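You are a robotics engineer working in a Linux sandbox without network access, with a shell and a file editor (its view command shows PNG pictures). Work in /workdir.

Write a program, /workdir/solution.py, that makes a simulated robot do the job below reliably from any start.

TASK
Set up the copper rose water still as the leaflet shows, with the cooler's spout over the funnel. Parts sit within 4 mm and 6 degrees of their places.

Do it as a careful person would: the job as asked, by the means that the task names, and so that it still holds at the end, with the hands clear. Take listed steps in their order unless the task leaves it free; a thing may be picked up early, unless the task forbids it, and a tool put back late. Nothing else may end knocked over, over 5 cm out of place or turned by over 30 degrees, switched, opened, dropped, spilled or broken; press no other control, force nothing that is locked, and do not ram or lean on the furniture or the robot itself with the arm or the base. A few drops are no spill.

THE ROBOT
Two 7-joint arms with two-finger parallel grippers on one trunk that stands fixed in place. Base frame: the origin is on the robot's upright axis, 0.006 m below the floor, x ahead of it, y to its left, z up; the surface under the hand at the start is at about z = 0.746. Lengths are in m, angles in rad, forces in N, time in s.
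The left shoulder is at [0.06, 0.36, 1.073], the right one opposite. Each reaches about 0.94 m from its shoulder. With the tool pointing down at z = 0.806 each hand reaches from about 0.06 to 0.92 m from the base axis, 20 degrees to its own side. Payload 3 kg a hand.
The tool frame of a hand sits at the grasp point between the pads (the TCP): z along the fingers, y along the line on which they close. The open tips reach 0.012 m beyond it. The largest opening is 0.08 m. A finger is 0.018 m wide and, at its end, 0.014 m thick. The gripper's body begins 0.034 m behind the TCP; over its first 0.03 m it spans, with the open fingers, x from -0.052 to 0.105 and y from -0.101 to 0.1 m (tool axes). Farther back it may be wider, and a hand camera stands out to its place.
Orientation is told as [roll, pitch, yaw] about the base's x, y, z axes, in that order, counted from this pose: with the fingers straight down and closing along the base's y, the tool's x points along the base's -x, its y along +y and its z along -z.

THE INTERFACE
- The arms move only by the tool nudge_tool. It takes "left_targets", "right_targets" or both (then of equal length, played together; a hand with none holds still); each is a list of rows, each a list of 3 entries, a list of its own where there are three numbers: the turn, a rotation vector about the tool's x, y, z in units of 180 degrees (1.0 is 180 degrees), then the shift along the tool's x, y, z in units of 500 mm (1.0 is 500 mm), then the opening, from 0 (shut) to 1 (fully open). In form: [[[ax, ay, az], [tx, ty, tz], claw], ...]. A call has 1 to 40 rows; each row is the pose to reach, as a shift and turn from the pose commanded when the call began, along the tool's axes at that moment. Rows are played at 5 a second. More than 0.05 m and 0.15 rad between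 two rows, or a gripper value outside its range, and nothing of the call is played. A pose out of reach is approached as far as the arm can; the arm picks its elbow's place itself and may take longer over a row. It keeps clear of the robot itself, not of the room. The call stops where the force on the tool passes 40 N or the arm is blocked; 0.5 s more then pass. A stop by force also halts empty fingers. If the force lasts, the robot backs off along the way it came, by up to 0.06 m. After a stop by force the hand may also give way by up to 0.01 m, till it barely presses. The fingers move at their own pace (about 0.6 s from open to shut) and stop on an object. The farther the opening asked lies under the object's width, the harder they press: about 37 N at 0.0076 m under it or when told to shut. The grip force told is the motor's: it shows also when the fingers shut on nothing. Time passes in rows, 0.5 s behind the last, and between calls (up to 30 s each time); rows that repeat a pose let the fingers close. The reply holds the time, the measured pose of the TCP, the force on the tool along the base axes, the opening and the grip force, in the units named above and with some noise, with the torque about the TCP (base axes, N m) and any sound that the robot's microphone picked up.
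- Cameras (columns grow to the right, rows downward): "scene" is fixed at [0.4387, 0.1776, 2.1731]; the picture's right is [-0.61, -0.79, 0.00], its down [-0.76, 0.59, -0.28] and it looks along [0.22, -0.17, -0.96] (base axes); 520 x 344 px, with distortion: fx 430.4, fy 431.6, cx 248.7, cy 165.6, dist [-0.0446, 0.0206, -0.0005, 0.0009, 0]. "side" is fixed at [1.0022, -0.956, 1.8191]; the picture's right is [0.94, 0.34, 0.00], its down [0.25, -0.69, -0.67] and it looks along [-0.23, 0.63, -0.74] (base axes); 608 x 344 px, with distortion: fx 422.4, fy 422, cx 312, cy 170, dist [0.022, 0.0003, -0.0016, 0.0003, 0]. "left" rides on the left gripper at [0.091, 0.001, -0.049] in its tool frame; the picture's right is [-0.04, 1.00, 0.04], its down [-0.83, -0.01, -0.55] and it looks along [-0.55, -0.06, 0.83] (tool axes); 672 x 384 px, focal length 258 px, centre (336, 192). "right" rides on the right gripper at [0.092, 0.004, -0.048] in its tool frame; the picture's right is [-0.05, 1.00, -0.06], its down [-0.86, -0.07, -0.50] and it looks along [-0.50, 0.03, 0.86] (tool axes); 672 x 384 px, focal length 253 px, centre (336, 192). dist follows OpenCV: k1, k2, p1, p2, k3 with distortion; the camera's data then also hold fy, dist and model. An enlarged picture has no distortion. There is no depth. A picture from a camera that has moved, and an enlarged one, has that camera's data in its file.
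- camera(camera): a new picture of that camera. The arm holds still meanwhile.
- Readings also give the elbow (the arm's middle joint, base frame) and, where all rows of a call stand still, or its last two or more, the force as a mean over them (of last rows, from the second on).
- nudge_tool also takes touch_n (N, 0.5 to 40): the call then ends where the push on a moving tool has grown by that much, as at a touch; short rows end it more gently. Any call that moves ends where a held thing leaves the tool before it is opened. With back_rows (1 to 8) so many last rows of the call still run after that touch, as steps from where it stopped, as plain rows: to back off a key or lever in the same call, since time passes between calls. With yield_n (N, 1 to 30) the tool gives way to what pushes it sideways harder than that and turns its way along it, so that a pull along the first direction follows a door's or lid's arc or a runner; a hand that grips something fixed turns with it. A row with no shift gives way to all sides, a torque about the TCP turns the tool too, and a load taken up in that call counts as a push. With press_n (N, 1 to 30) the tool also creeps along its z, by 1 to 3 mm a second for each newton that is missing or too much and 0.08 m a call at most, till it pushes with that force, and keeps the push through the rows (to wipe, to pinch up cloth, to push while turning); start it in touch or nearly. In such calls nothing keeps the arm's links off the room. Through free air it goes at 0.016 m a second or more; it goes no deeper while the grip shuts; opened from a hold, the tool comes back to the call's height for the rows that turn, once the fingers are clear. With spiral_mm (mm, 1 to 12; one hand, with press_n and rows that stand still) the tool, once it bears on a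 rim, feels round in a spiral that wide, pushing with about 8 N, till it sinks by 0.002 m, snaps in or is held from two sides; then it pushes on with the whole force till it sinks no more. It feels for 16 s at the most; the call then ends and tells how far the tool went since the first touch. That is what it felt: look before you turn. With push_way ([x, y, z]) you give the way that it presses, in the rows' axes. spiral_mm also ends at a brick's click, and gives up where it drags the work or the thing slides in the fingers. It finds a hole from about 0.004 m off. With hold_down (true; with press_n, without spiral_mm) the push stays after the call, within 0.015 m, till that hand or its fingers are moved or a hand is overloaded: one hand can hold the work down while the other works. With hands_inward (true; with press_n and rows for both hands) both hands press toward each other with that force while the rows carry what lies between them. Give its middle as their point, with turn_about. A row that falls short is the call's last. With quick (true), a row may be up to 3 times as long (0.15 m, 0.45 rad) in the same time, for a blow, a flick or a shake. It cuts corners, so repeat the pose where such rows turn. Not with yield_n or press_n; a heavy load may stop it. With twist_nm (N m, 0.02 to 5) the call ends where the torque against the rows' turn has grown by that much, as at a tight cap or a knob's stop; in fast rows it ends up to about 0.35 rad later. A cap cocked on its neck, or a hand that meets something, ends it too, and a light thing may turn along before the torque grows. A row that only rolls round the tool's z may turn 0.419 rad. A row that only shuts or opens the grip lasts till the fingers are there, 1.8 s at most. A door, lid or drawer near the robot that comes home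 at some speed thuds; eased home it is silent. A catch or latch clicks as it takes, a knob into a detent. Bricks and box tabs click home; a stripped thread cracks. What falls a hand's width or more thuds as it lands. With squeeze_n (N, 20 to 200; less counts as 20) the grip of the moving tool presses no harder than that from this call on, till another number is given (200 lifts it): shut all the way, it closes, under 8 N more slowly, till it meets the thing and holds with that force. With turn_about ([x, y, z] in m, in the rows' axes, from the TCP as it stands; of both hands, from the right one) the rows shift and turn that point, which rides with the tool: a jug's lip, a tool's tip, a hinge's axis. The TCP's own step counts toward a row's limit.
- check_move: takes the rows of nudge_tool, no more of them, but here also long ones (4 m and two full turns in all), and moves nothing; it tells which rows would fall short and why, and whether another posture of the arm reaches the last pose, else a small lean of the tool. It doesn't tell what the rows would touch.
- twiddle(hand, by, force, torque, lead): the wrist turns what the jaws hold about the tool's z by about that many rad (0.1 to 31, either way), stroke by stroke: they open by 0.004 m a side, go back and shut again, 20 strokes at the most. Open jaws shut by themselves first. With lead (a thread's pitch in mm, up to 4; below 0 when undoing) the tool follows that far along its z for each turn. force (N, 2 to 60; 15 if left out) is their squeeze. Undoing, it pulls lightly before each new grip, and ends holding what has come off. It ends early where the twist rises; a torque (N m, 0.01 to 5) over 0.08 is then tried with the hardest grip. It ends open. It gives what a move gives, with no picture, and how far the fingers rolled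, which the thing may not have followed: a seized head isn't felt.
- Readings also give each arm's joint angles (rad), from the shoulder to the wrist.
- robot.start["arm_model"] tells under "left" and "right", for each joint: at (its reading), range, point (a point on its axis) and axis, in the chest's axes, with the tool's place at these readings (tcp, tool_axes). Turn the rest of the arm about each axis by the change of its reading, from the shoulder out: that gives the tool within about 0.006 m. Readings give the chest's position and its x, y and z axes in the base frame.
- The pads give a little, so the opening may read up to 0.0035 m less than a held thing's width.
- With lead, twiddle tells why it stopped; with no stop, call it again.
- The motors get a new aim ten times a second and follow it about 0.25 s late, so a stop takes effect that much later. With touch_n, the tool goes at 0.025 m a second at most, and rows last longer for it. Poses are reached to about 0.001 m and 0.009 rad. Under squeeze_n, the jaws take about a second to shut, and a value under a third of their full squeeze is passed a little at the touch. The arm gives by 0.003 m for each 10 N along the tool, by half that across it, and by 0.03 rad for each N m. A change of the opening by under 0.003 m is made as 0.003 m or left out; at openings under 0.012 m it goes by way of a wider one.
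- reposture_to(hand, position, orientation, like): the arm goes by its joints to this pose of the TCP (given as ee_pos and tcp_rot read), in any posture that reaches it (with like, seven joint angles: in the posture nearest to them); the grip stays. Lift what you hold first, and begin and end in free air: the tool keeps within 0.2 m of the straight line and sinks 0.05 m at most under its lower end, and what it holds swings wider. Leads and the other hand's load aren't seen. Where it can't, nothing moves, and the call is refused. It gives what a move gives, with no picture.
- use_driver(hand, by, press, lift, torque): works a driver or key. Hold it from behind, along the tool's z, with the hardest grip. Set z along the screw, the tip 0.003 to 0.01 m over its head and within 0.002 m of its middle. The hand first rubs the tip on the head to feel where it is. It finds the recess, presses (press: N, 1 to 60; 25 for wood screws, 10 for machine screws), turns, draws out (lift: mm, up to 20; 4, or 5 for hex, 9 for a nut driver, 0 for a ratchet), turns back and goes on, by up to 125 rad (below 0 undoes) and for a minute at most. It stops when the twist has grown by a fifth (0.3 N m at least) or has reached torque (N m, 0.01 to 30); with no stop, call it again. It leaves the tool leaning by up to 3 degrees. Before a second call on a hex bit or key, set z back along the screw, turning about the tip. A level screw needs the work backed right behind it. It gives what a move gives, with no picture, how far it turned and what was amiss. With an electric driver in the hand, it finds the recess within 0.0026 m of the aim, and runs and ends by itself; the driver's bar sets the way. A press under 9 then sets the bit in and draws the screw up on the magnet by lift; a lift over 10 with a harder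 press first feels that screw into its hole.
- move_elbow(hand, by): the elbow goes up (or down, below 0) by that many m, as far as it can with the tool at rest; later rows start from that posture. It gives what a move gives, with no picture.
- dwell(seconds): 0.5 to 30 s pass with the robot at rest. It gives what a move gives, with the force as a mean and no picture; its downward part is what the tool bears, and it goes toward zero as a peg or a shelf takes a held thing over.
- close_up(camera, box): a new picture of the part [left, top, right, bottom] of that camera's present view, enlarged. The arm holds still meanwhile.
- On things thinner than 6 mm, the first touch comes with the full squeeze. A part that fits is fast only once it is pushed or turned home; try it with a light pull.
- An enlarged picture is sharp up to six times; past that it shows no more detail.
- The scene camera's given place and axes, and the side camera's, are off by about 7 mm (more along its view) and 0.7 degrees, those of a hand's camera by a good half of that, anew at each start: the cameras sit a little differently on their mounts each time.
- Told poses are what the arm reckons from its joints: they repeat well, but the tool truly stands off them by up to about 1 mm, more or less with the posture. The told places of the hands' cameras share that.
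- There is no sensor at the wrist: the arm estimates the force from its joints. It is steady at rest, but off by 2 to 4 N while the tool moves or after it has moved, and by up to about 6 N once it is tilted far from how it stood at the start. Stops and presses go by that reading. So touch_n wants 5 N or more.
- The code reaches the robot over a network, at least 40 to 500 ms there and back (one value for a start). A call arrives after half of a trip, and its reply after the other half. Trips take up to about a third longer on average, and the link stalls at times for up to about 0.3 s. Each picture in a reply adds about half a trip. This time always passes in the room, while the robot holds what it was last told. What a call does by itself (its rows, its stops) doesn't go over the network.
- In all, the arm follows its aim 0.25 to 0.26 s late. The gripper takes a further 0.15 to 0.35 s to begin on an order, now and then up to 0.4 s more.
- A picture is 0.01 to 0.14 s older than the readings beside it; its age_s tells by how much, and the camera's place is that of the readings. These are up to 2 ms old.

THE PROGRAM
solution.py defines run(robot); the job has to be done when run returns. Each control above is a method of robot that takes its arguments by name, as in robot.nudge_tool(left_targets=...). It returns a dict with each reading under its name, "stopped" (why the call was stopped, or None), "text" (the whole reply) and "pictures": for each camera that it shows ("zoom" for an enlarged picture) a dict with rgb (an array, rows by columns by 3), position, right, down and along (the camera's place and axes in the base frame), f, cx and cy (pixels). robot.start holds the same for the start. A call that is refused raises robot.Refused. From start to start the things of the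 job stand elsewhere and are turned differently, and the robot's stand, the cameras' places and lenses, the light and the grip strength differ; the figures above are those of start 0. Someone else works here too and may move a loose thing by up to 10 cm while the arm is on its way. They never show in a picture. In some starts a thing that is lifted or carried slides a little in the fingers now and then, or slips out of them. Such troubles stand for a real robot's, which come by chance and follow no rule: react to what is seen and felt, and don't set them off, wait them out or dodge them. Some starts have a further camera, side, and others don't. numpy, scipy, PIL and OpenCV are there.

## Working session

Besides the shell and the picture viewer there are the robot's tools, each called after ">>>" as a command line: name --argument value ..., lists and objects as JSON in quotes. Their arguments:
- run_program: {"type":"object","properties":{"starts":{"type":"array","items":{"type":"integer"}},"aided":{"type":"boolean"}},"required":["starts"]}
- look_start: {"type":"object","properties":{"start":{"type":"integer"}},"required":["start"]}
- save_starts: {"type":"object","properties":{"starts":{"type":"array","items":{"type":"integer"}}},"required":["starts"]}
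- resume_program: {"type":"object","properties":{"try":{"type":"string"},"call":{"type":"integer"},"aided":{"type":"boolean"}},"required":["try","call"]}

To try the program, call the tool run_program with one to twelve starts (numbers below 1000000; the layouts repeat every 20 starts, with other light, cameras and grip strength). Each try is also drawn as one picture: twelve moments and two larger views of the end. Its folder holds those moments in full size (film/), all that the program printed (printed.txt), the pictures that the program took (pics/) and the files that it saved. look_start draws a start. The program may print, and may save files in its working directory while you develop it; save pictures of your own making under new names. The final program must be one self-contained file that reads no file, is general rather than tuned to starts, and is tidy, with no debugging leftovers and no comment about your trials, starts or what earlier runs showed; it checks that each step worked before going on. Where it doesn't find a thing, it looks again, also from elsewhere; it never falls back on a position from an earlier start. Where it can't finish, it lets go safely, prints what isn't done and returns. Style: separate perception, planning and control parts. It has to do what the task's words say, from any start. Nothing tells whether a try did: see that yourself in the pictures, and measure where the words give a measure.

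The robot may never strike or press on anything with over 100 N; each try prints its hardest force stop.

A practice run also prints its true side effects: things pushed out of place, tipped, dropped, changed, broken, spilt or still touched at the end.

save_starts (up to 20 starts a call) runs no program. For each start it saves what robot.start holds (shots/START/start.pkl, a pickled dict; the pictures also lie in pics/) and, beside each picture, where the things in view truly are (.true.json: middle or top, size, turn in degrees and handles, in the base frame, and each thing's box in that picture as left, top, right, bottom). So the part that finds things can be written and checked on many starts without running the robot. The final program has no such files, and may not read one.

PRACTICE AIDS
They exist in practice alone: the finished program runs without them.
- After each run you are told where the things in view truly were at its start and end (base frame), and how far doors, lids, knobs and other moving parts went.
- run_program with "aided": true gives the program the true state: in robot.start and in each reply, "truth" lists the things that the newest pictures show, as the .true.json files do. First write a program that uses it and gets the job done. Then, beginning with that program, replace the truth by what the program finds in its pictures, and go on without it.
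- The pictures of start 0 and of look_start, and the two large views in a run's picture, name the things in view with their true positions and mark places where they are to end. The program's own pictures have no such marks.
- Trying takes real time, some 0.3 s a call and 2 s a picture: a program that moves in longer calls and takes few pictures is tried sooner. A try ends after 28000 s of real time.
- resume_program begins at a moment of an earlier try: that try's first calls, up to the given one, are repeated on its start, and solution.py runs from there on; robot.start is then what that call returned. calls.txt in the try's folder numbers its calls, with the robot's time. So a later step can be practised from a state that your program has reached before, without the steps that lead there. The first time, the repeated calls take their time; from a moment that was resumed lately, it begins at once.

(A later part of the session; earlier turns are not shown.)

View /workdir/runs/002_start0/film.png

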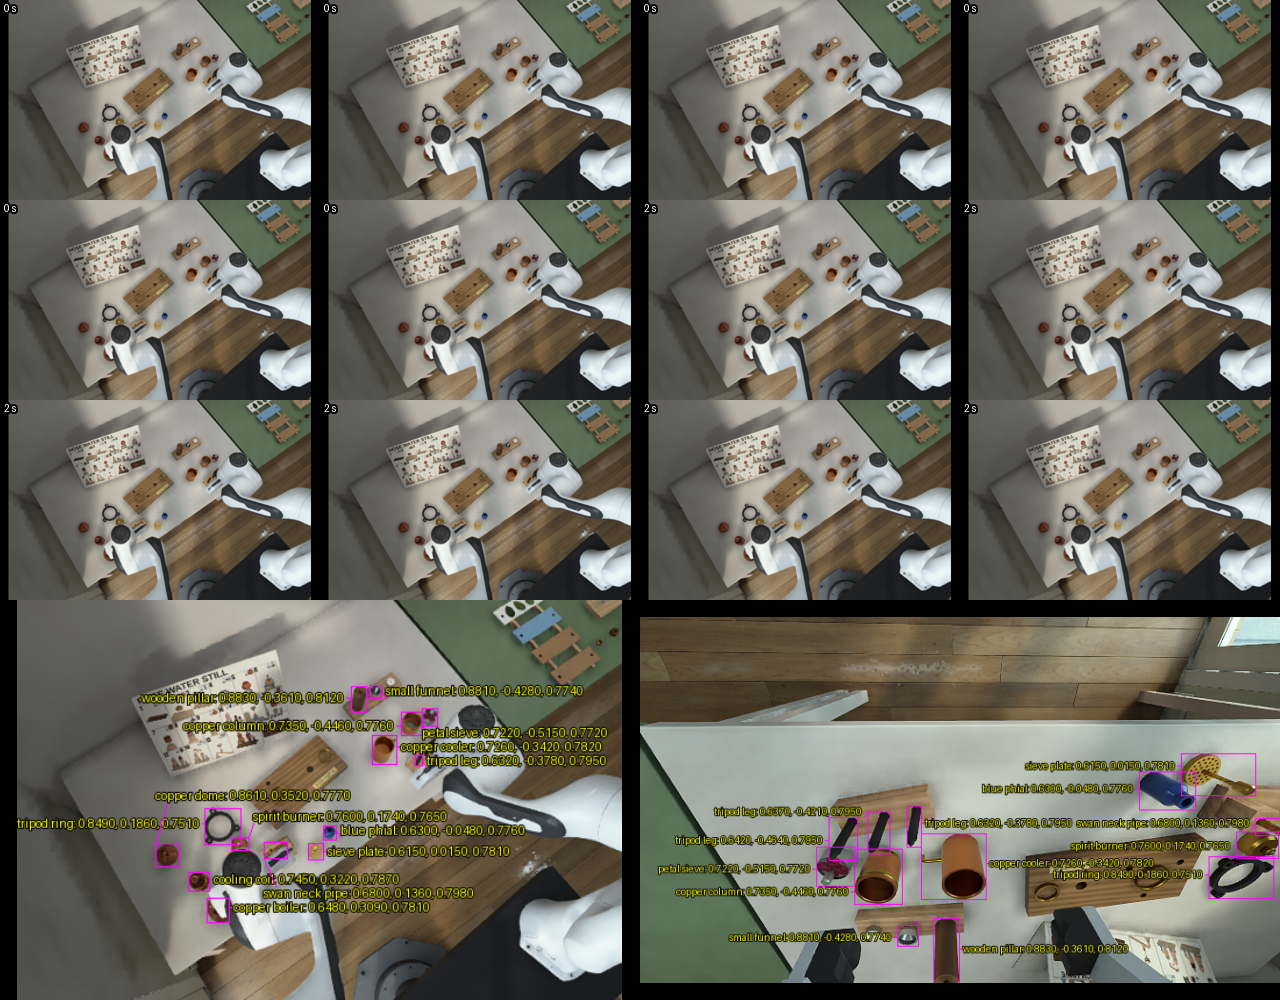

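View /workdir/pics/scene0.png

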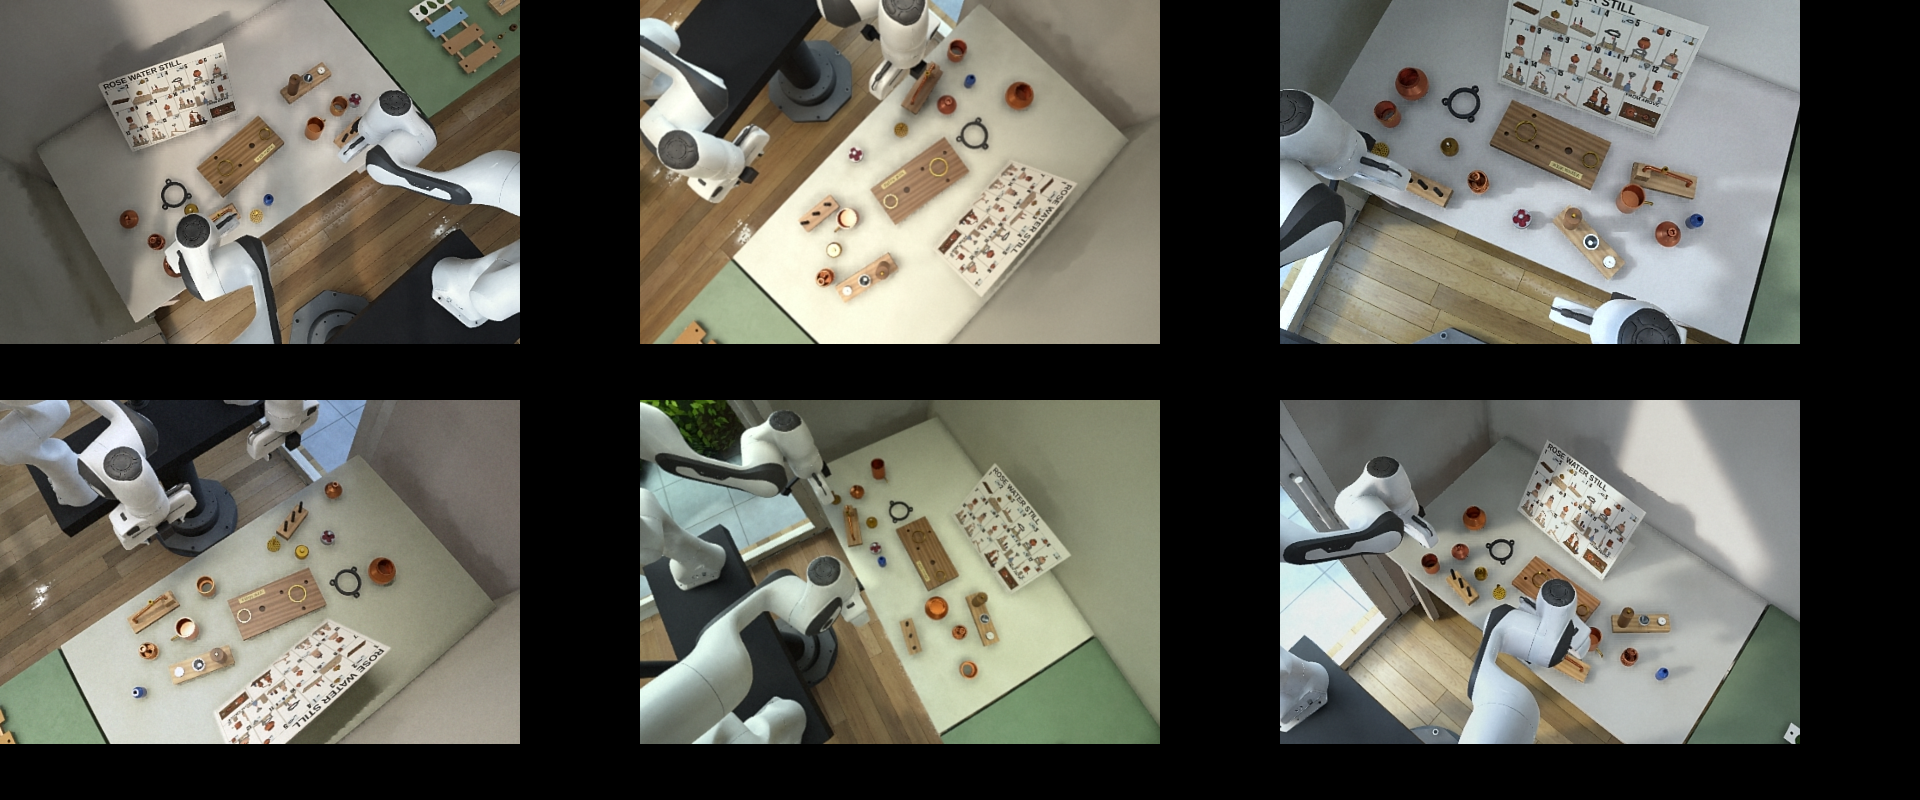

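```bash
cd /workdir; mkdir -p tools; cat > tools/mont.py <<'E'
import sys, cv2, numpy as np
def mont(ims, cols, scale=1.0):
    h=max(i.shape[0] for i in ims); w=max(i.shape[1] for i in ims)
    rows=(len(ims)+cols-1)//cols
    out=np.zeros((rows*h,cols*w,3),np.uint8)
    for k,i in enumerate(ims):
        out[k//cols*h:k//cols*h+i.shape[0],k%cols*w:k%cols*w+i.shape[1]]=i
    if scale!=1: out=cv2.resize(out,None,fx=scale,fy=scale,interpolation=cv2.INTER_CUBIC if scale>1 else cv2.INTER_AREA)
    return out
if __name__=='__main__':
    cv2.imwrite(sys.argv[1],mont([cv2.imread(f) for f in sys.argv[4:]],int(sys.argv[2]),float(sys.argv[3])))
E
python tools/mont.py pics/m.png 3 1 runs/002_start0/pics/00[1-8]_zoom.png
```

```text
(no output)
```

View /workdir/pics/m.png

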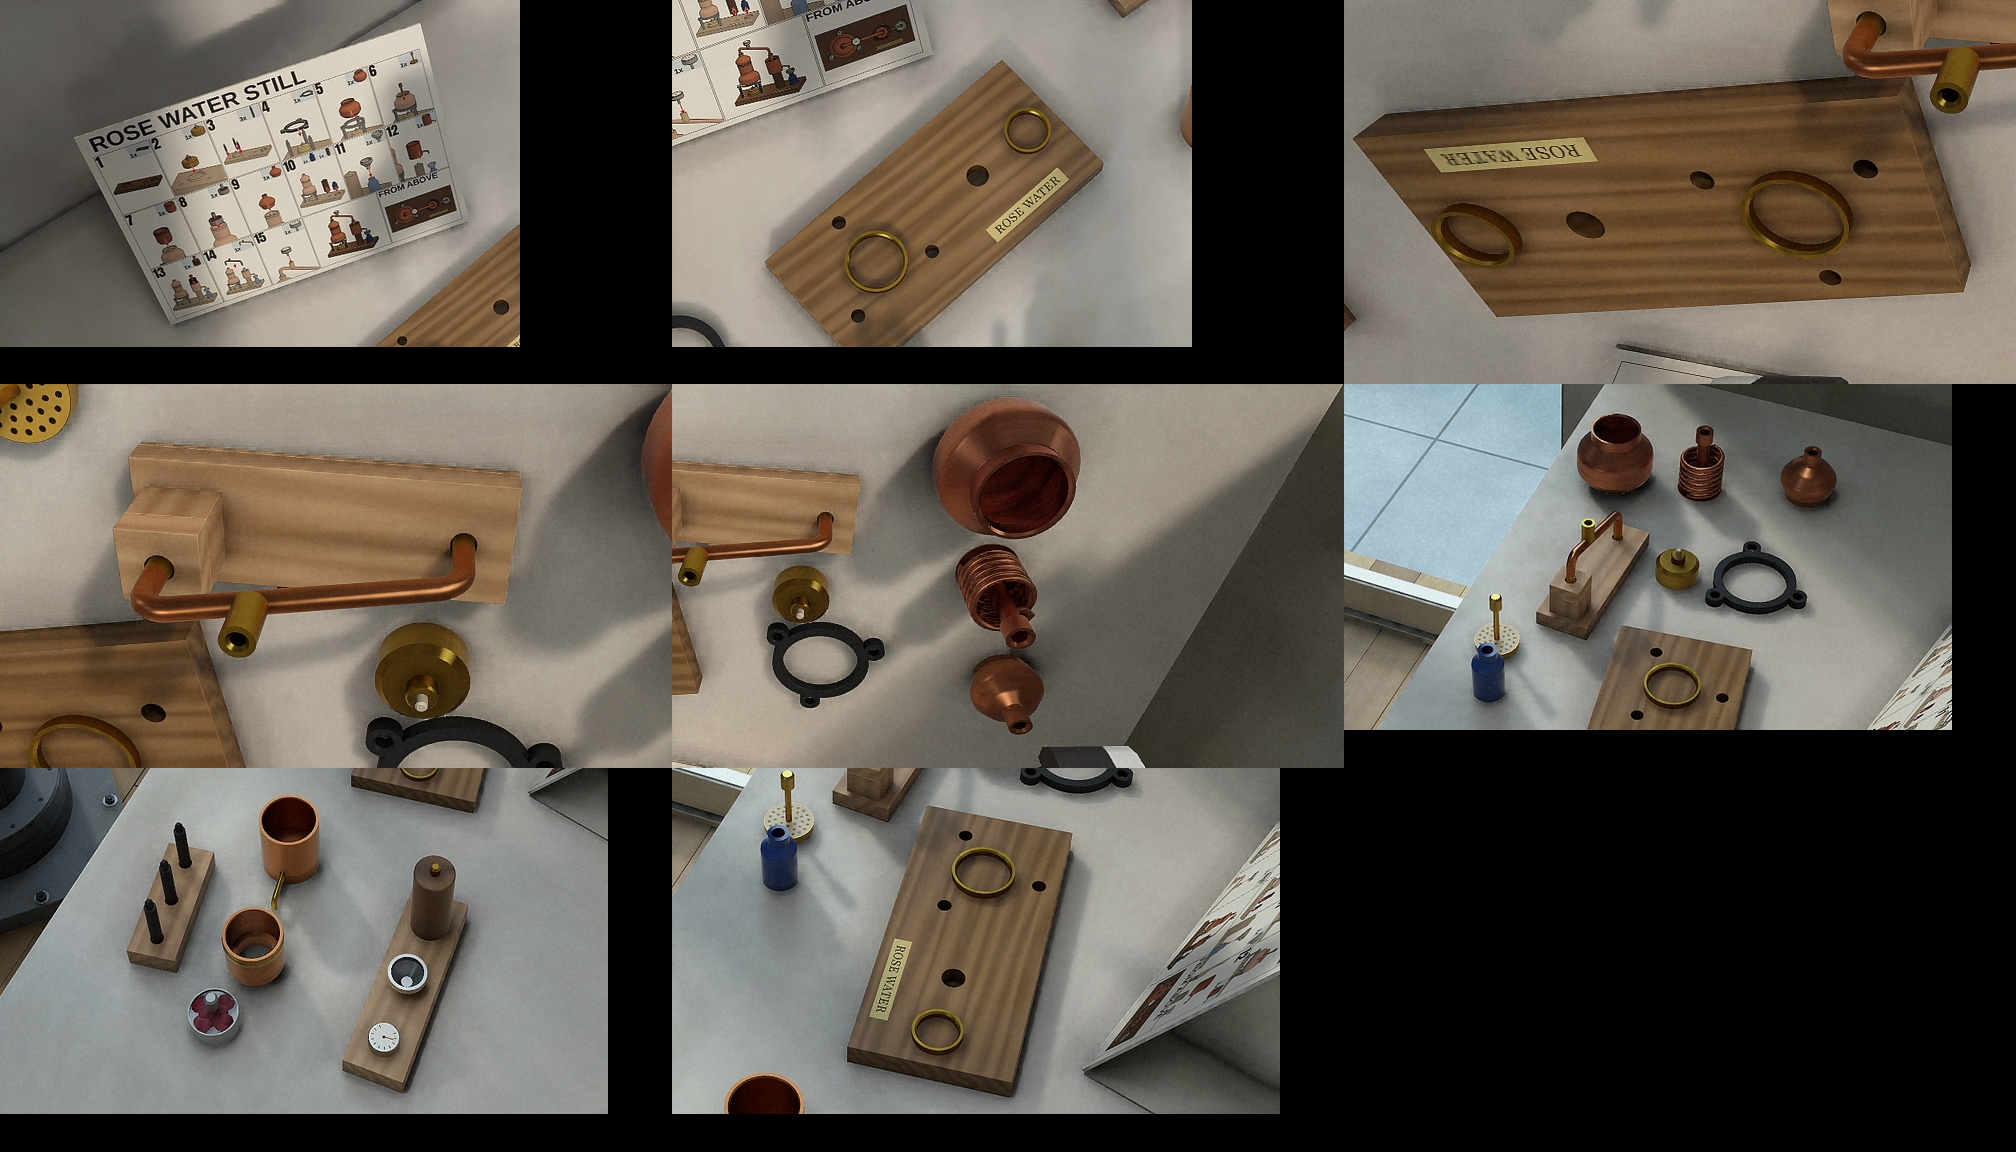

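```bash
cd /workdir; cat > solution.py <<'E'
import os, sys, time
import numpy as np
from scipy.spatial.transform import Rotation as Rot
R0=np.diag([-1.,1,-1])
def pose(r,h):
    return np.array(r[h+'_ee_pos']), Rot.from_euler('xyz',r[h+'_tcp_rot']).as_matrix()@R0
def go(robot,h,p0,Ra,p1,Rb,g=1.0):
    d=Ra.T@(p1-p0); w=Rot.from_matrix(Ra.T@Rb).as_rotvec()
    n=int(max(np.linalg.norm(d)/0.04,np.linalg.norm(w)/0.13))+1
    rows=[[(w*k/n/np.pi).tolist(),(d*k/n/0.5).tolist(),g] for k in range(1,n+1)]
    return robot.nudge_tool(**{h+'_targets':rows})
def run(robot):
    print(os.getcwd(), os.listdir('.'), sys.version, os.cpu_count(), [a for a in dir(robot) if a[0]!='_'])
    p,R=pose(robot.start,'left')
    p1=np.array([0.80,-0.02,1.05]); R1=Rot.from_euler('xyz',[0,-0.3,0]).as_matrix()@R0
    t=time.time()
    r=go(robot,'left',p,R,p1,R1)
    print(time.time()-t, r['text'], list(r['pictures']), list(r))
    t=time.time()
    r=robot.camera(camera='left')
    print(time.time()-t, r['text'], list(r['pictures']), list(r))
    for y in (60,120,180,240):
        for x in (170,280,390):
            t=time.time()
            r=robot.close_up(camera='left', box=[x,y,x+126,y+72])
    print(time.time()-t, r['text'], list(r['pictures']), list(r))
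E
```

```text
(no output)
```

>>> run_program --starts '[0]' --aided true

```text
start 0: the program ran to its end; ended at 7 s after 14 calls; force stops 0; side effects: none; picture: runs/003_start0/film.png
truly, at the start (base frame, m): spirit burner middle [0.76, 0.174, 0.765], turned -102.0 degrees; tripod leg middle [0.642, -0.464, 0.795], turned 47.0 degrees; tripod leg middle [0.637, -0.421, 0.795], turned 1.0 degrees; tripod leg middle [0.632, -0.378, 0.795], turned 81.0 degrees; tripod ring middle [0.849, 0.186, 0.751], turned -103.0 degrees; copper boiler middle [0.648, 0.309, 0.781], turned -113.0 degrees; sieve plate middle [0.615, 0.015, 0.781], turned -78.0 degrees; copper column middle [0.735, -0.446, 0.776], turned -85.0 degrees; petal sieve middle [0.722, -0.515, 0.772], turned -88.0 degrees; copper dome middle [0.861, 0.352, 0.777], turned -122.0 degrees; wooden pillar middle [0.883, -0.361, 0.812], turned 39.0 degrees; blue phial middle [0.63, -0.048, 0.776], turned -104.0 degrees; small funnel middle [0.881, -0.428, 0.774], turned -59.0 degrees; copper cooler middle [0.726, -0.342, 0.782], turned -85.0 degrees; cooling coil middle [0.745, 0.322, 0.787], turned -112.0 degrees; swan neck pipe middle [0.68, 0.136, 0.798], turned 83.0 degrees
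truly, at the end (base frame, m): spirit burner middle [0.76, 0.174, 0.765], turned -102.0 degrees; tripod leg middle [0.642, -0.464, 0.795], turned 47.0 degrees; tripod leg middle [0.637, -0.421, 0.795], turned 1.0 degrees; tripod leg middle [0.632, -0.378, 0.795], turned 81.0 degrees; tripod ring middle [0.849, 0.186, 0.751], turned -103.0 degrees; copper boiler middle [0.648, 0.309, 0.781], turned -113.0 degrees; sieve plate middle [0.615, 0.015, 0.781], turned -78.0 degrees; copper column middle [0.735, -0.446, 0.776], turned -85.0 degrees; petal sieve middle [0.722, -0.515, 0.772], turned -88.0 degrees; copper dome middle [0.861, 0.352, 0.777], turned -122.0 degrees; wooden pillar middle [0.883, -0.361, 0.812], turned 39.0 degrees; blue phial middle [0.63, -0.048, 0.776], turned -104.0 degrees; small funnel middle [0.881, -0.428, 0.774], turned -59.0 degrees; copper cooler middle [0.726, -0.342, 0.782], turned -85.0 degrees; cooling coil middle [0.745, 0.322, 0.787], turned -112.0 degrees; swan neck pipe middle [0.68, 0.136, 0.798], turned 83.0 degrees
/workdir/runs/003_start0 ['.link', 'solution.py', 'printed.txt', 'pics'] 3.13.15 (main, Aug  5 2026, 12:25:43) [GCC 15.3.0] 2 ['Refused', 'start']
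1.2943813800811768 t: 3.1
left_ee_pos: [0.7999, -0.0201, 1.0502]
left_tcp_rot: [0.002, -0.3, 0.0]
left_force: [2.0, 0.4, -0.9]
left_torque: [-0.12, 0.44, -0.24]
left_width: 0.08
left_gripper_force: 0.0
left_joint angles: [0.464, 0.92, 0.084, 0.798, -0.23, 1.171, 0.571]
left_elbow: [0.3258, 0.2187, 1.199]
right_ee_pos: [0.5609, -0.3332, 0.9928]
right_tcp_rot: [0.0, 0.0, 0.0]
right_force: [0.5, -0.2, 2.1]
right_torque: [0.06, 0.08, -0.05]
right_width: 0.08
right_gripper_force: 0.0
right_joint angles: [0.03, -0.037, 0.023, 2.33, 0.002, 0.848, 0.052]
right_elbow: [0.131, -0.3562, 1.3919]
left joints allow a turn about the tool's z of: [4.363, -1.571]
chest position: [0.0, -0.0, 1.0731]
chest axes: [[1.0, 0.0, 0.0], [0.0, 1.0, 0.0], [0.0, 0.0, 1.0]] [] ['stopped', 'text', 't', 'left_ee_pos', 'left_tcp_rot', 'left_force', 'left_torque', 'left_width', 'left_gripper_force', 'left_joint angles', 'left_elbow', 'right_ee_pos', 'right_tcp_rot', 'right_force', 'right_torque', 'right_width', 'right_gripper_force', 'right_joint angles', 'right_elbow', "left joints allow a turn about the tool's z of", 'chest position', 'chest axes', 'truth', 'pictures']
0.49046874046325684 taken ['left'] ['stopped', 'text', 'taken', 'truth', 'pictures']
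0.3561716079711914 5.33 times; it has an f, cx and cy of its own ['zoom'] ['stopped', 'text', '5.33 times; it has an f, cx and cy of its own', 'truth', 'pictures']
```

```bash
cd /workdir; ls runs/003_start0/pics/*.png; python tools/mont.py pics/m.png 3 1 runs/003_start0/pics/*_zoom.png
```

```text
runs/003_start0/pics/000_left.png
runs/003_start0/pics/000_right.png
runs/003_start0/pics/000_scene.png
runs/003_start0/pics/000_side.png
runs/003_start0/pics/002_left.png
runs/003_start0/pics/003_zoom.png
runs/003_start0/pics/004_zoom.png
runs/003_start0/pics/005_zoom.png
runs/003_start0/pics/006_zoom.png
runs/003_start0/pics/007_zoom.png
runs/003_start0/pics/008_zoom.png
runs/003_start0/pics/009_zoom.png
runs/003_start0/pics/011_zoom.png
runs/003_start0/pics/012_zoom.png
runs/003_start0/pics/013_zoom.png
runs/003_start0/pics/014_zoom.png
runs/003_start0/pics/015_zoom.png
```

View /workdir/pics/m.png

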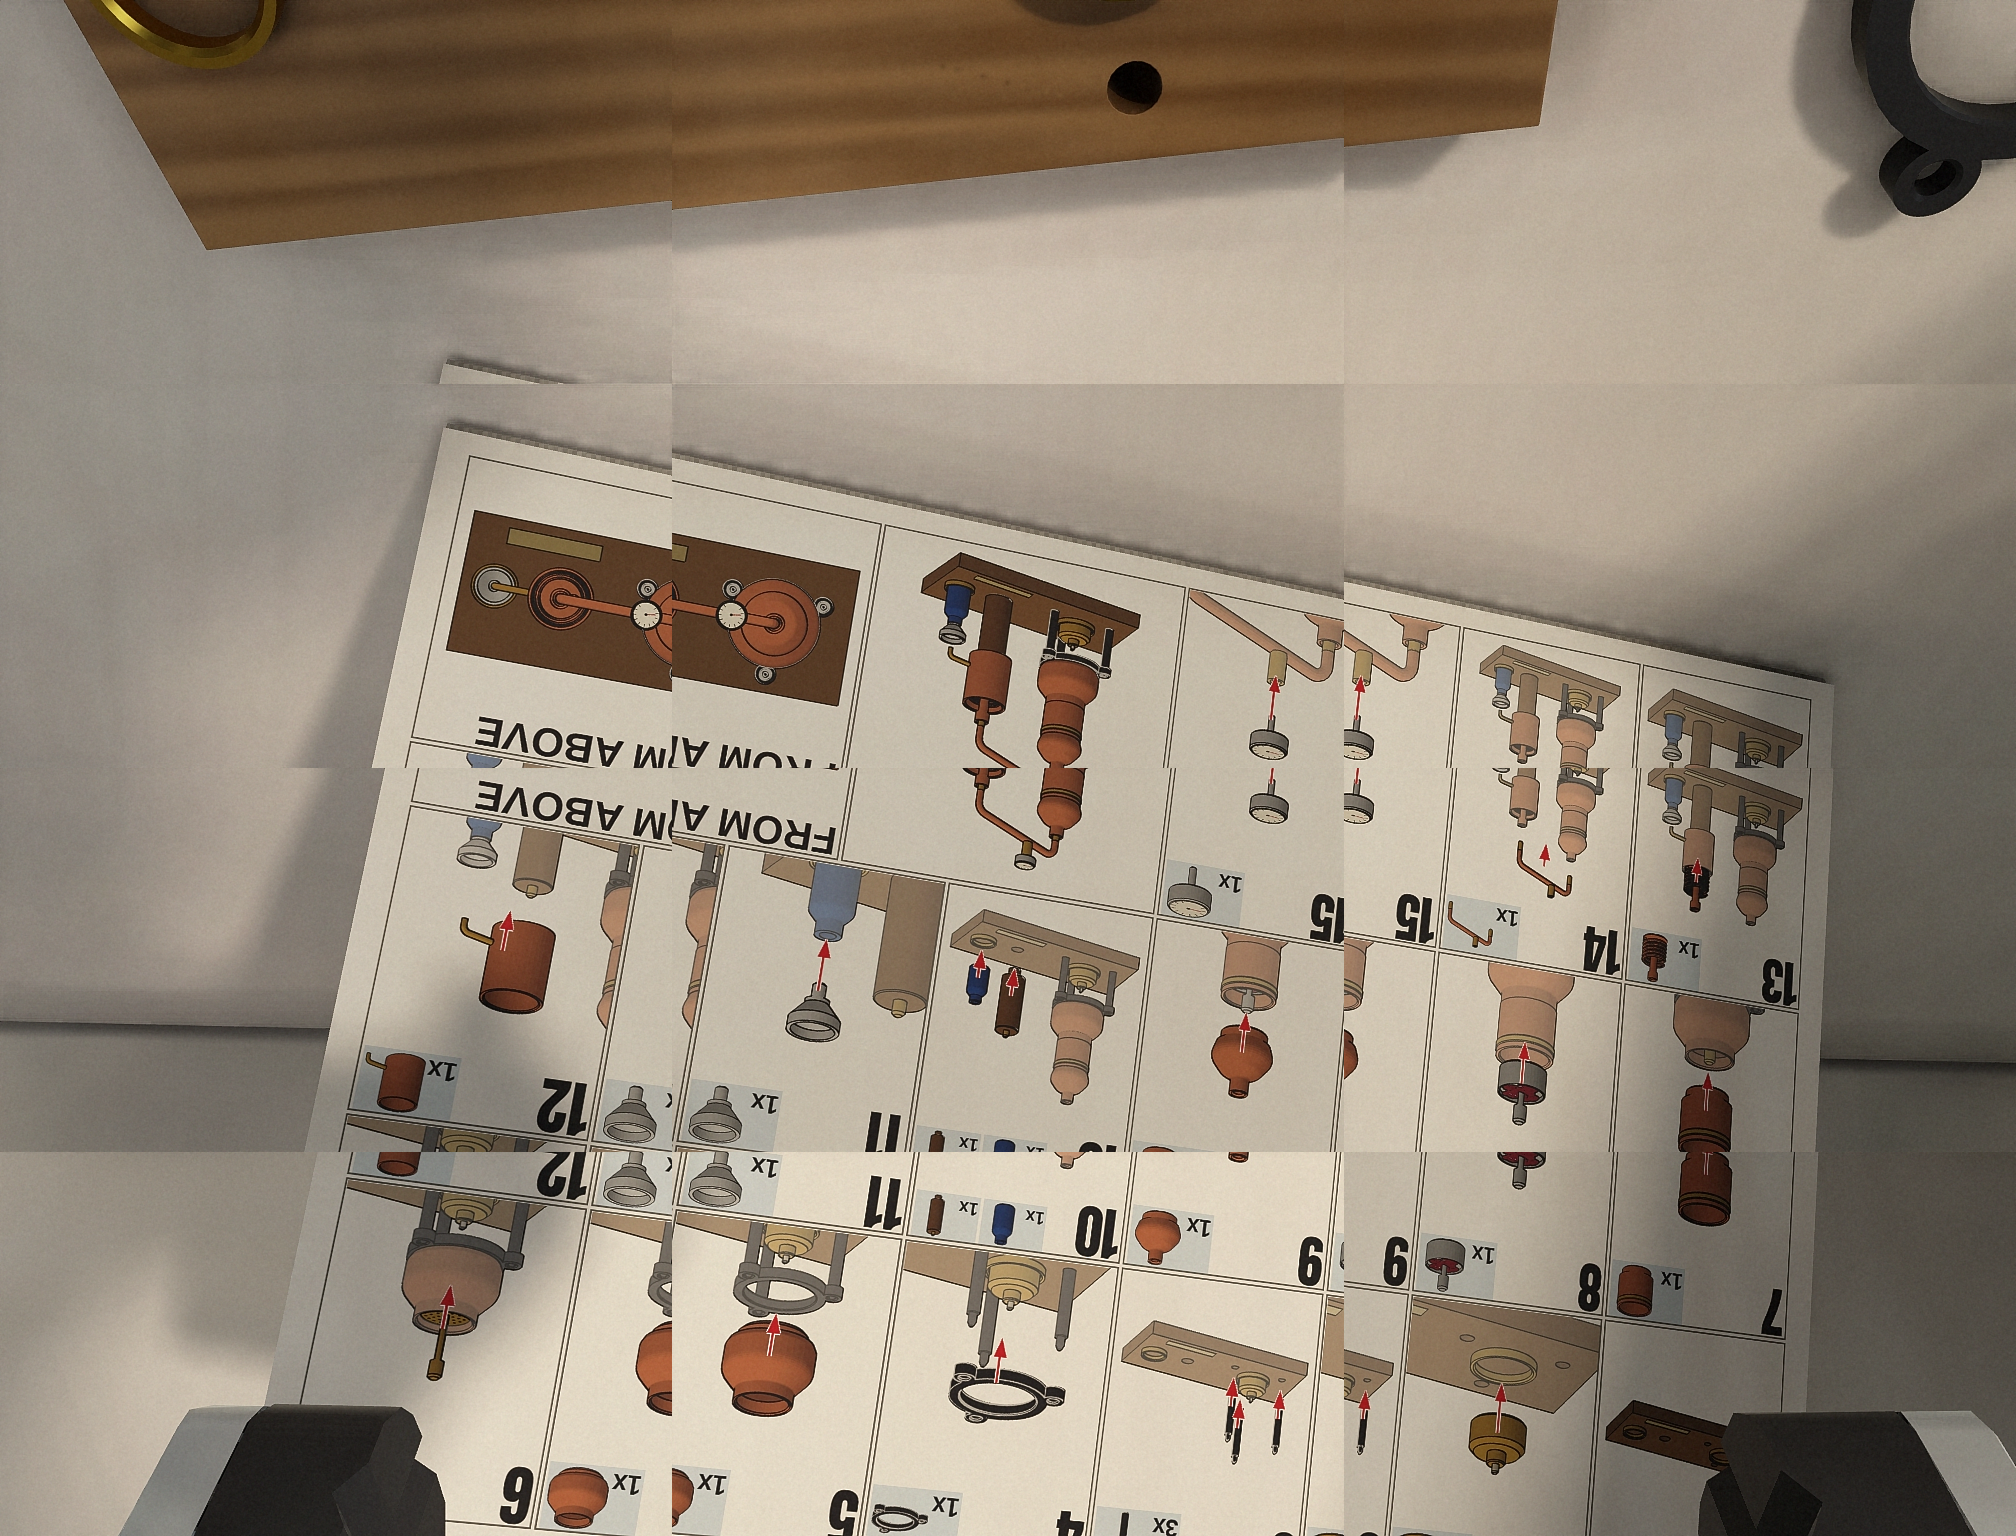

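```bash
cd /workdir; python - <<'E'
import json, glob, collections, numpy as np
D=collections.defaultdict(list)
for s in range(20):
    seen={}
    for f in glob.glob(f'shots/{s}/pics/*.true.json'):
        for t in json.load(open(f))['things']:
            seen[(t['name'],tuple(t.get('centre',t.get('top',[]))))]=t
    for (n,c),t in seen.items(): D[n].append((s,t))
for n,l in D.items():
    c=np.array([t['centre'] for s,t in l]); z=np.array([t['size'] for s,t in l]); y=[int(t['yaw']) for s,t in l]
    print(n,len(l),'c',c.min(0),c.max(0),'size',z.min(0),z.max(0),'yaw',min(y),max(y),set(k for s,t in l for k in t)-{'name','centre','size','yaw','tilt','foot_top_z','box'}, set(t['tilt'] for s,t in l))
for n in ['swan neck pipe','wooden pillar','copper boiler']:
    print([(t['size'][0],t['size'][2],t['foot_top_z'][0]) for s,t in D[n]])
for n in ['swan neck pipe','copper cooler','tripod ring']:
    print([(t['centre'][:2],t['yaw']) for s,t in D[n]])
E
MUJOCO_GL=osmesa python -c "
import mujoco
m=mujoco.MjModel.from_xml_string('<mujoco><worldbody><geom size=\"1\"/></worldbody></mujoco>')
r=mujoco.Renderer(m); print('ok')" 2>&1 | tail -1
```

```text
spirit burner 20 c [ 0.617 -0.545  0.75 ] [0.76  0.407 0.769] size [0.044 0.044 0.037] [0.048 0.048 0.04 ] yaw -131 -55 set() {0}
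tripod leg 60 c [ 0.575 -0.519  0.779] [0.901 0.33  0.798] size [0.011 0.011 0.087] [0.012 0.012 0.094] yaw -178 167 set() {0}
tripod ring 20 c [0.771 0.096 0.735] [0.924 0.301 0.754] size [0.102 0.099 0.009] [0.11  0.107 0.01 ] yaw -115 -59 set() {0}
copper boiler 20 c [ 0.648 -0.325  0.765] [0.927 0.48  0.784] size [0.083 0.083 0.067] [0.09  0.09  0.072] yaw -135 -51 set() {0}
sieve plate 20 c [ 0.591 -0.385  0.765] [0.74  0.344 0.784] size [0.044 0.044 0.067] [0.047 0.047 0.072] yaw -114 -56 set() {0}
copper column 20 c [ 0.583 -0.567  0.76 ] [0.924 0.404 0.779] size [0.055 0.055 0.057] [0.059 0.059 0.062] yaw -136 -51 set() {0}
petal sieve 20 c [ 0.589 -0.515  0.756] [0.839 0.39  0.775] size [0.045 0.045 0.05 ] [0.048 0.048 0.054] yaw -130 -67 set() {0}
copper dome 20 c [ 0.574 -0.553  0.761] [0.861 0.442 0.78 ] size [0.06  0.06  0.059] [0.064 0.064 0.064] yaw -137 -74 set() {0}
wooden pillar 20 c [ 0.588 -0.495  0.796] [0.91  0.187 0.816] size [0.037 0.037 0.113] [0.04  0.04  0.122] yaw -150 156 set() {0}
blue phial 20 c [ 0.618 -0.55   0.76 ] [0.781 0.431 0.779] size [0.031 0.031 0.057] [0.034 0.034 0.062] yaw -125 -52 set() {0}
small funnel 20 c [ 0.588 -0.484  0.758] [0.884 0.119 0.777] size [0.035 0.035 0.033] [0.038 0.038 0.036] yaw -179 123 set() {0}
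copper cooler 20 c [ 0.618 -0.404  0.766] [0.869 0.295 0.785] size [0.091 0.057 0.069] [0.098 0.062 0.075] yaw -131 60 set() {0}
cooling coil 20 c [ 0.609 -0.557  0.771] [0.822 0.322 0.79 ] size [0.048 0.048 0.079] [0.051 0.051 0.085] yaw -129 -43 set() {0}
swan neck pipe 20 c [ 0.578 -0.522  0.782] [0.951 0.234 0.801] size [0.127 0.013 0.093] [0.137 0.014 0.1  ] yaw -117 119 set() {0}
[(0.131, 0.096, 0.75), (0.137, 0.1, 0.748), (0.132, 0.097, 0.748), (0.127, 0.093, 0.738), (0.133, 0.098, 0.743), (0.13, 0.095, 0.734), (0.134, 0.098, 0.739), (0.135, 0.099, 0.745), (0.127, 0.093, 0.748), (0.133, 0.097, 0.747), (0.134, 0.098, 0.744), (0.13, 0.095, 0.735), (0.134, 0.098, 0.735), (0.135, 0.099, 0.749), (0.134, 0.098, 0.752), (0.128, 0.093, 0.743), (0.128, 0.094, 0.749), (0.13, 0.095, 0.747), (0.13, 0.095, 0.753), (0.13, 0.095, 0.738)]
[(0.038, 0.117, 0.754), (0.04, 0.122, 0.752), (0.039, 0.118, 0.752), (0.037, 0.113, 0.742), (0.039, 0.119, 0.747), (0.038, 0.116, 0.738), (0.039, 0.119, 0.743), (0.039, 0.12, 0.749), (0.037, 0.113, 0.751), (0.039, 0.118, 0.751), (0.039, 0.119, 0.748), (0.038, 0.115, 0.739), (0.039, 0.119, 0.739), (0.039, 0.12, 0.753), (0.039, 0.119, 0.756), (0.037, 0.114, 0.747), (0.037, 0.114, 0.753), (0.038, 0.116, 0.751), (0.038, 0.116, 0.757), (0.038, 0.115, 0.742)]
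[(0.086, 0.069, 0.746), (0.09, 0.072, 0.744), (0.087, 0.07, 0.744), (0.083, 0.067, 0.734), (0.088, 0.07, 0.739), (0.085, 0.068, 0.731), (0.088, 0.07, 0.735), (0.089, 0.071, 0.741), (0.083, 0.067, 0.744), (0.087, 0.07, 0.743), (0.088, 0.07, 0.74), (0.085, 0.068, 0.731), (0.088, 0.07, 0.731), (0.089, 0.071, 0.745), (0.088, 0.07, 0.748), (0.084, 0.067, 0.739), (0.084, 0.067, 0.745), (0.086, 0.069, 0.743), (0.085, 0.068, 0.75), (0.085, 0.068, 0.734)]
[([0.68, 0.136], 83.0), ([0.626, 0.116], -85.0), ([0.817, -0.42], -86.0), ([0.601, -0.379], -92.0), ([0.634, 0.146], -112.0), ([0.62, -0.236], -80.0), ([0.912, -0.373], 54.0), ([0.951, -0.214], -81.0), ([0.82, -0.429], -92.0), ([0.586, -0.339], -117.0), ([0.578, 0.234], -99.0), ([0.846, -0.487], 82.0), ([0.827, -0.389], 87.0), ([0.589, -0.247], -86.0), ([0.834, -0.522], 67.0), ([0.899, -0.319], -70.0), ([0.925, -0.311], -103.0), ([0.894, -0.279], -69.0), ([0.848, -0.407], 78.0), ([0.881, -0.353], 119.0)]
[([0.726, -0.342], -85.0), ([0.694, -0.382], -99.0), ([0.74, -0.364], -78.0), ([0.712, -0.337], -97.0), ([0.869, 0.295], -83.0), ([0.723, -0.278], -105.0), ([0.79, -0.307], -95.0), ([0.829, -0.16], -65.0), ([0.632, -0.224], -86.0), ([0.68, -0.363], -100.0), ([0.637, -0.134], -93.0), ([0.711, -0.328], -131.0), ([0.724, -0.302], -85.0), ([0.618, 0.127], 60.0), ([0.726, -0.404], -119.0), ([0.787, -0.267], -94.0), ([0.8, -0.212], -74.0), ([0.653, -0.1], -98.0), ([0.724, -0.316], -82.0), ([0.621, -0.177], -91.0)]
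[([0.849, 0.186], -103.0), ([0.865, 0.096], -99.0), ([0.866, 0.139], -107.0), ([0.896, 0.161], -96.0), ([0.846, 0.1], -115.0), ([0.823, 0.184], -103.0), ([0.85, 0.199], -72.0), ([0.86, 0.301], -86.0), ([0.846, 0.153], -59.0), ([0.835, 0.099], -94.0), ([0.771, 0.278], -95.0), ([0.887, 0.114], -74.0), ([0.846, 0.22], -68.0), ([0.846, 0.156], -91.0), ([0.886, 0.102], -106.0), ([0.924, 0.166], -68.0), ([0.845, 0.285], -98.0), ([0.839, 0.266], -109.0), ([0.887, 0.214], -99.0), ([0.827, 0.239], -114.0)]
AttributeError: 'NoneType' object has no attribute 'glGetError'
```

View /workdir/pics/scene1.png

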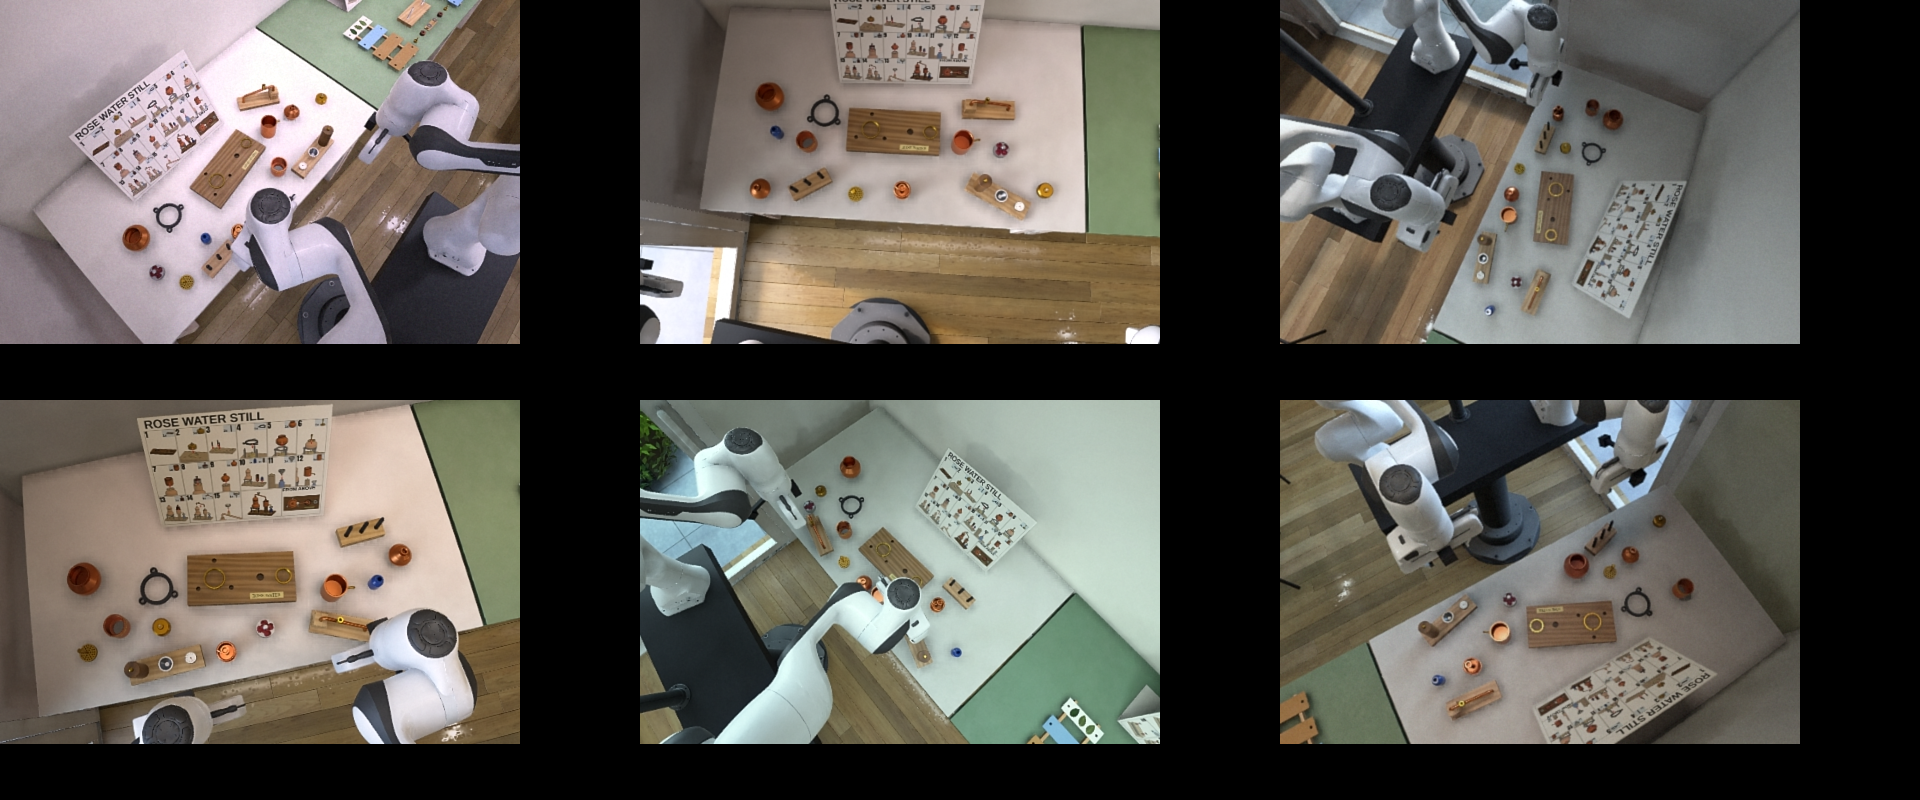

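```bash
cd /workdir; python - <<'E'
import pickle
for s in range(20):
    d=pickle.load(open(f'shots/{s}/start.pkl','rb'))
    print(s,[(c,p.get('model'),p['cx'],p['cy']) for c,p in d['pictures'].items() if c in('left','right')], d['pictures']['scene'].get('model'), d['chest position'], d['arm_model']['left']['point'][0]) if s<6 or 'model' in d['pictures']['left'] else None
E
mkdir -p dev; cat > dev/base.py <<'E'
import numpy as np, pickle, cv2
from scipy.spatial.transform import Rotation as Rot
R0=np.diag([-1.,1,-1])
def toolR(yaw,pitch,roll=0):
    return Rot.from_euler('xyz',[roll,pitch,yaw]).as_matrix()@R0
class Arm:
    def __init__(s,robot,h):
        s.robot=robot; s.h=h; s.g=1.0; s.yaw=0; s.read(robot.start)
    def read(s,r):
        s.r=r; s.p=np.array(r[s.h+'_ee_pos']); e=r[s.h+'_tcp_rot']; s.R=Rot.from_euler('xyz',e).as_matrix()@R0
        s.roll,s.pitch=e[:2]; s.yaw+=(e[2]-s.yaw+np.pi)%(2*np.pi)-np.pi
        s.F=np.array(r[s.h+'_force']); s.w=r[s.h+'_width']
    def go(s,p=None,yaw=None,pitch=None,roll=0,step=0.04,hold=1,**kw):
        a=np.r_[s.p,s.yaw,s.pitch,s.roll]; b=np.r_[s.p if p is None else p, s.yaw if yaw is None else yaw, s.pitch if pitch is None else pitch,roll]
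        n=int(max(np.linalg.norm((b-a)[:3])/step,np.linalg.norm((b-a)[3:])/0.135))+1
        W=[a+(b-a)*k/n for k in range(1,n+1)]+[b]*hold
        while W:
            c,W=W[:20],W[20:]
            rows=[[(Rot.from_matrix(s.R.T@toolR(*w[3:])).as_rotvec()/np.pi).tolist(),(s.R.T@(w[:3]-s.p)/0.5).tolist(),s.g] for w in c]
            r=s.robot.nudge_tool(**{s.h+'_targets':rows},**kw); s.yaw=c[-1][3]; s.read(r)
            if r['stopped']: print('STOP',s.h,r['stopped']); break
            if np.linalg.norm(s.p-c[-1][:3])>0.004: print('SHORT',s.h,s.p,c[-1]); break
        return r
    def grip(s,w,**kw):
        s.g=float(np.clip(w/0.08,0,1)); r=s.robot.nudge_tool(**{s.h+'_targets':[[[0,0,0],[0,0,0],s.g]]*3},**kw); s.read(r); return r
def proj(pic,X):
    d=np.asarray(X)-pic['position']; z=d@pic['along']
    return np.stack([pic['f']*(d@pic['right'])/z+pic['cx'],pic.get('fy',pic['f'])*(d@pic['down'])/z+pic['cy']],-1),z
class Log:
    def __init__(s,robot,arms): s.robot=robot; s.arms=arms; s.items=[]; s.mount={}
    def add(s,tag,cam,r,key):
        p=dict(r['pictures'][key]); p['rgb']=cv2.imencode('.png',p['rgb'])[1]; p.update(tag=tag,cam=cam,truth=r.get('truth'),arms={h:(a.p.copy(),a.R.copy(),a.w) for h,a in s.arms.items()}); s.items.append(p); return p
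    def shot(s,tag,cam): return s.add(tag,cam,s.robot.camera(camera=cam),cam)
    def box(s,tag,cam,box): return s.add(tag,cam,s.robot.close_up(camera=cam,box=[int(round(v)) for v in box]),'zoom')
    def now(s,cam):
        st=s.robot.start; p=dict(st['pictures'][cam])
        if cam in s.arms:
            a=s.arms[cam]; Rs=Rot.from_euler('xyz',st[cam+'_tcp_rot']).as_matrix()@R0; D=a.R@Rs.T
            p['position']=a.p+D@(p['position']-st[cam+'_ee_pos'])
            for k in('right','down','along'): p[k]=D@p[k]
        return p
    def at(s,tag,cam,X,rad):
        p=s.now(cam); (u,v),z=proj(p,X); H,W=p['rgb'].shape[:2]
        h=float(np.clip(p['f']*rad/z,H/12,H/2)); w=h*W/H
        u=np.clip(u,w,W-w); v=np.clip(v,h,H-h)
        return s.box(tag,cam,[u-w,v-h,u+w,v+h])
    def save(s,name='log.pkl'): pickle.dump(s.items,open(name,'wb'))
def load(path):
    L=pickle.load(open(path,'rb'))
    for p in L: p['rgb']=cv2.imdecode(p['rgb'],1)
    return L
CAM=np.array([0.091,0,-0.049]); LOOK=np.array([-0.52,0,0.854])
def view_pose(X,yaw,pitch,dist,look=LOOK):
    R=toolR(yaw,pitch); return np.asarray(X)-R@(CAM+dist*np.asarray(look))
E
cat > solution.py <<'E'
import sys; sys.path.insert(0,'/workdir/dev')
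from base import *
def run(robot):
    A={h:Arm(robot,h) for h in('left','right')}; L=Log(robot,A); l,r=A['left'],A['right']
    l.go([0.4,0.5,1.08]); r.go([0.4,-0.5,1.08])
    B=np.array([0.80,-0.06,0.76])
    L.at('board','scene',B,0.15)
    for a,sg in((l,-1),(r,1)):
        for yaw,pitch in[(0,0),(0,-0.4),(0.3,0.3),(1.0,0),(1.6,0),(1.6,0.5),(2.3,0.5),(3.1,0.6),(1.6,-0.3),(-0.8,0),(-1.3,0)]:
            a.go(view_pose(B,sg*yaw,pitch,0.30),sg*yaw,pitch)
            L.at('cal',a.h,B,0.12)
        a.go([0.4,-sg*0.5,1.08],0,0)
    l.go([0.55,0.05,1.05],0,0)
    for yaw in(0,-np.pi/2,-np.pi):
        l.go(None,yaw,0)
        X=l.p+[0,0,0.04]
        r.go(view_pose(X,np.pi/2,-1.02,0.36),np.pi/2,-1.02)
        L.at('hand','right',X+[0,0,0.1],0.2); L.at('hand','right',X,0.075); L.at('hand','right',l.p,0.03)
    for w in(0.08,0.04,0.0):
        l.grip(w); L.shot('fingers','left'); L.at('hand','right',l.p,0.03)
    L.save()
E
```

```text
0 [('right', None, 336.0, 192.0), ('left', None, 336.0, 192.0)] radial [0.0, -0.0, 1.0731] [0.06, 0.36, 0.0]
1 [('right', None, 336.0, 192.0), ('left', None, 336.0, 192.0)] radial [0.0001, 0.0001, 1.0731] [0.06, 0.36, 0.0]
2 [('right', None, 336.0, 192.0), ('left', None, 336.0, 192.0)] radial [0.0, -0.0, 1.073] [0.06, 0.36, 0.0]
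3 [('right', None, 336.0, 192.0), ('left', None, 336.0, 192.0)] radial [-0.0001, -0.0001, 1.073] [0.06, 0.36, 0.0]
4 [('right', None, 336.0, 192.0), ('left', None, 336.0, 192.0)] radial [-0.0, 0.0, 1.073] [0.06, 0.36, 0.0]
5 [('right', None, 336.0, 192.0), ('left', None, 336.0, 192.0)] radial [0.0, -0.0002, 1.0732] [0.06, 0.36, 0.0]
```

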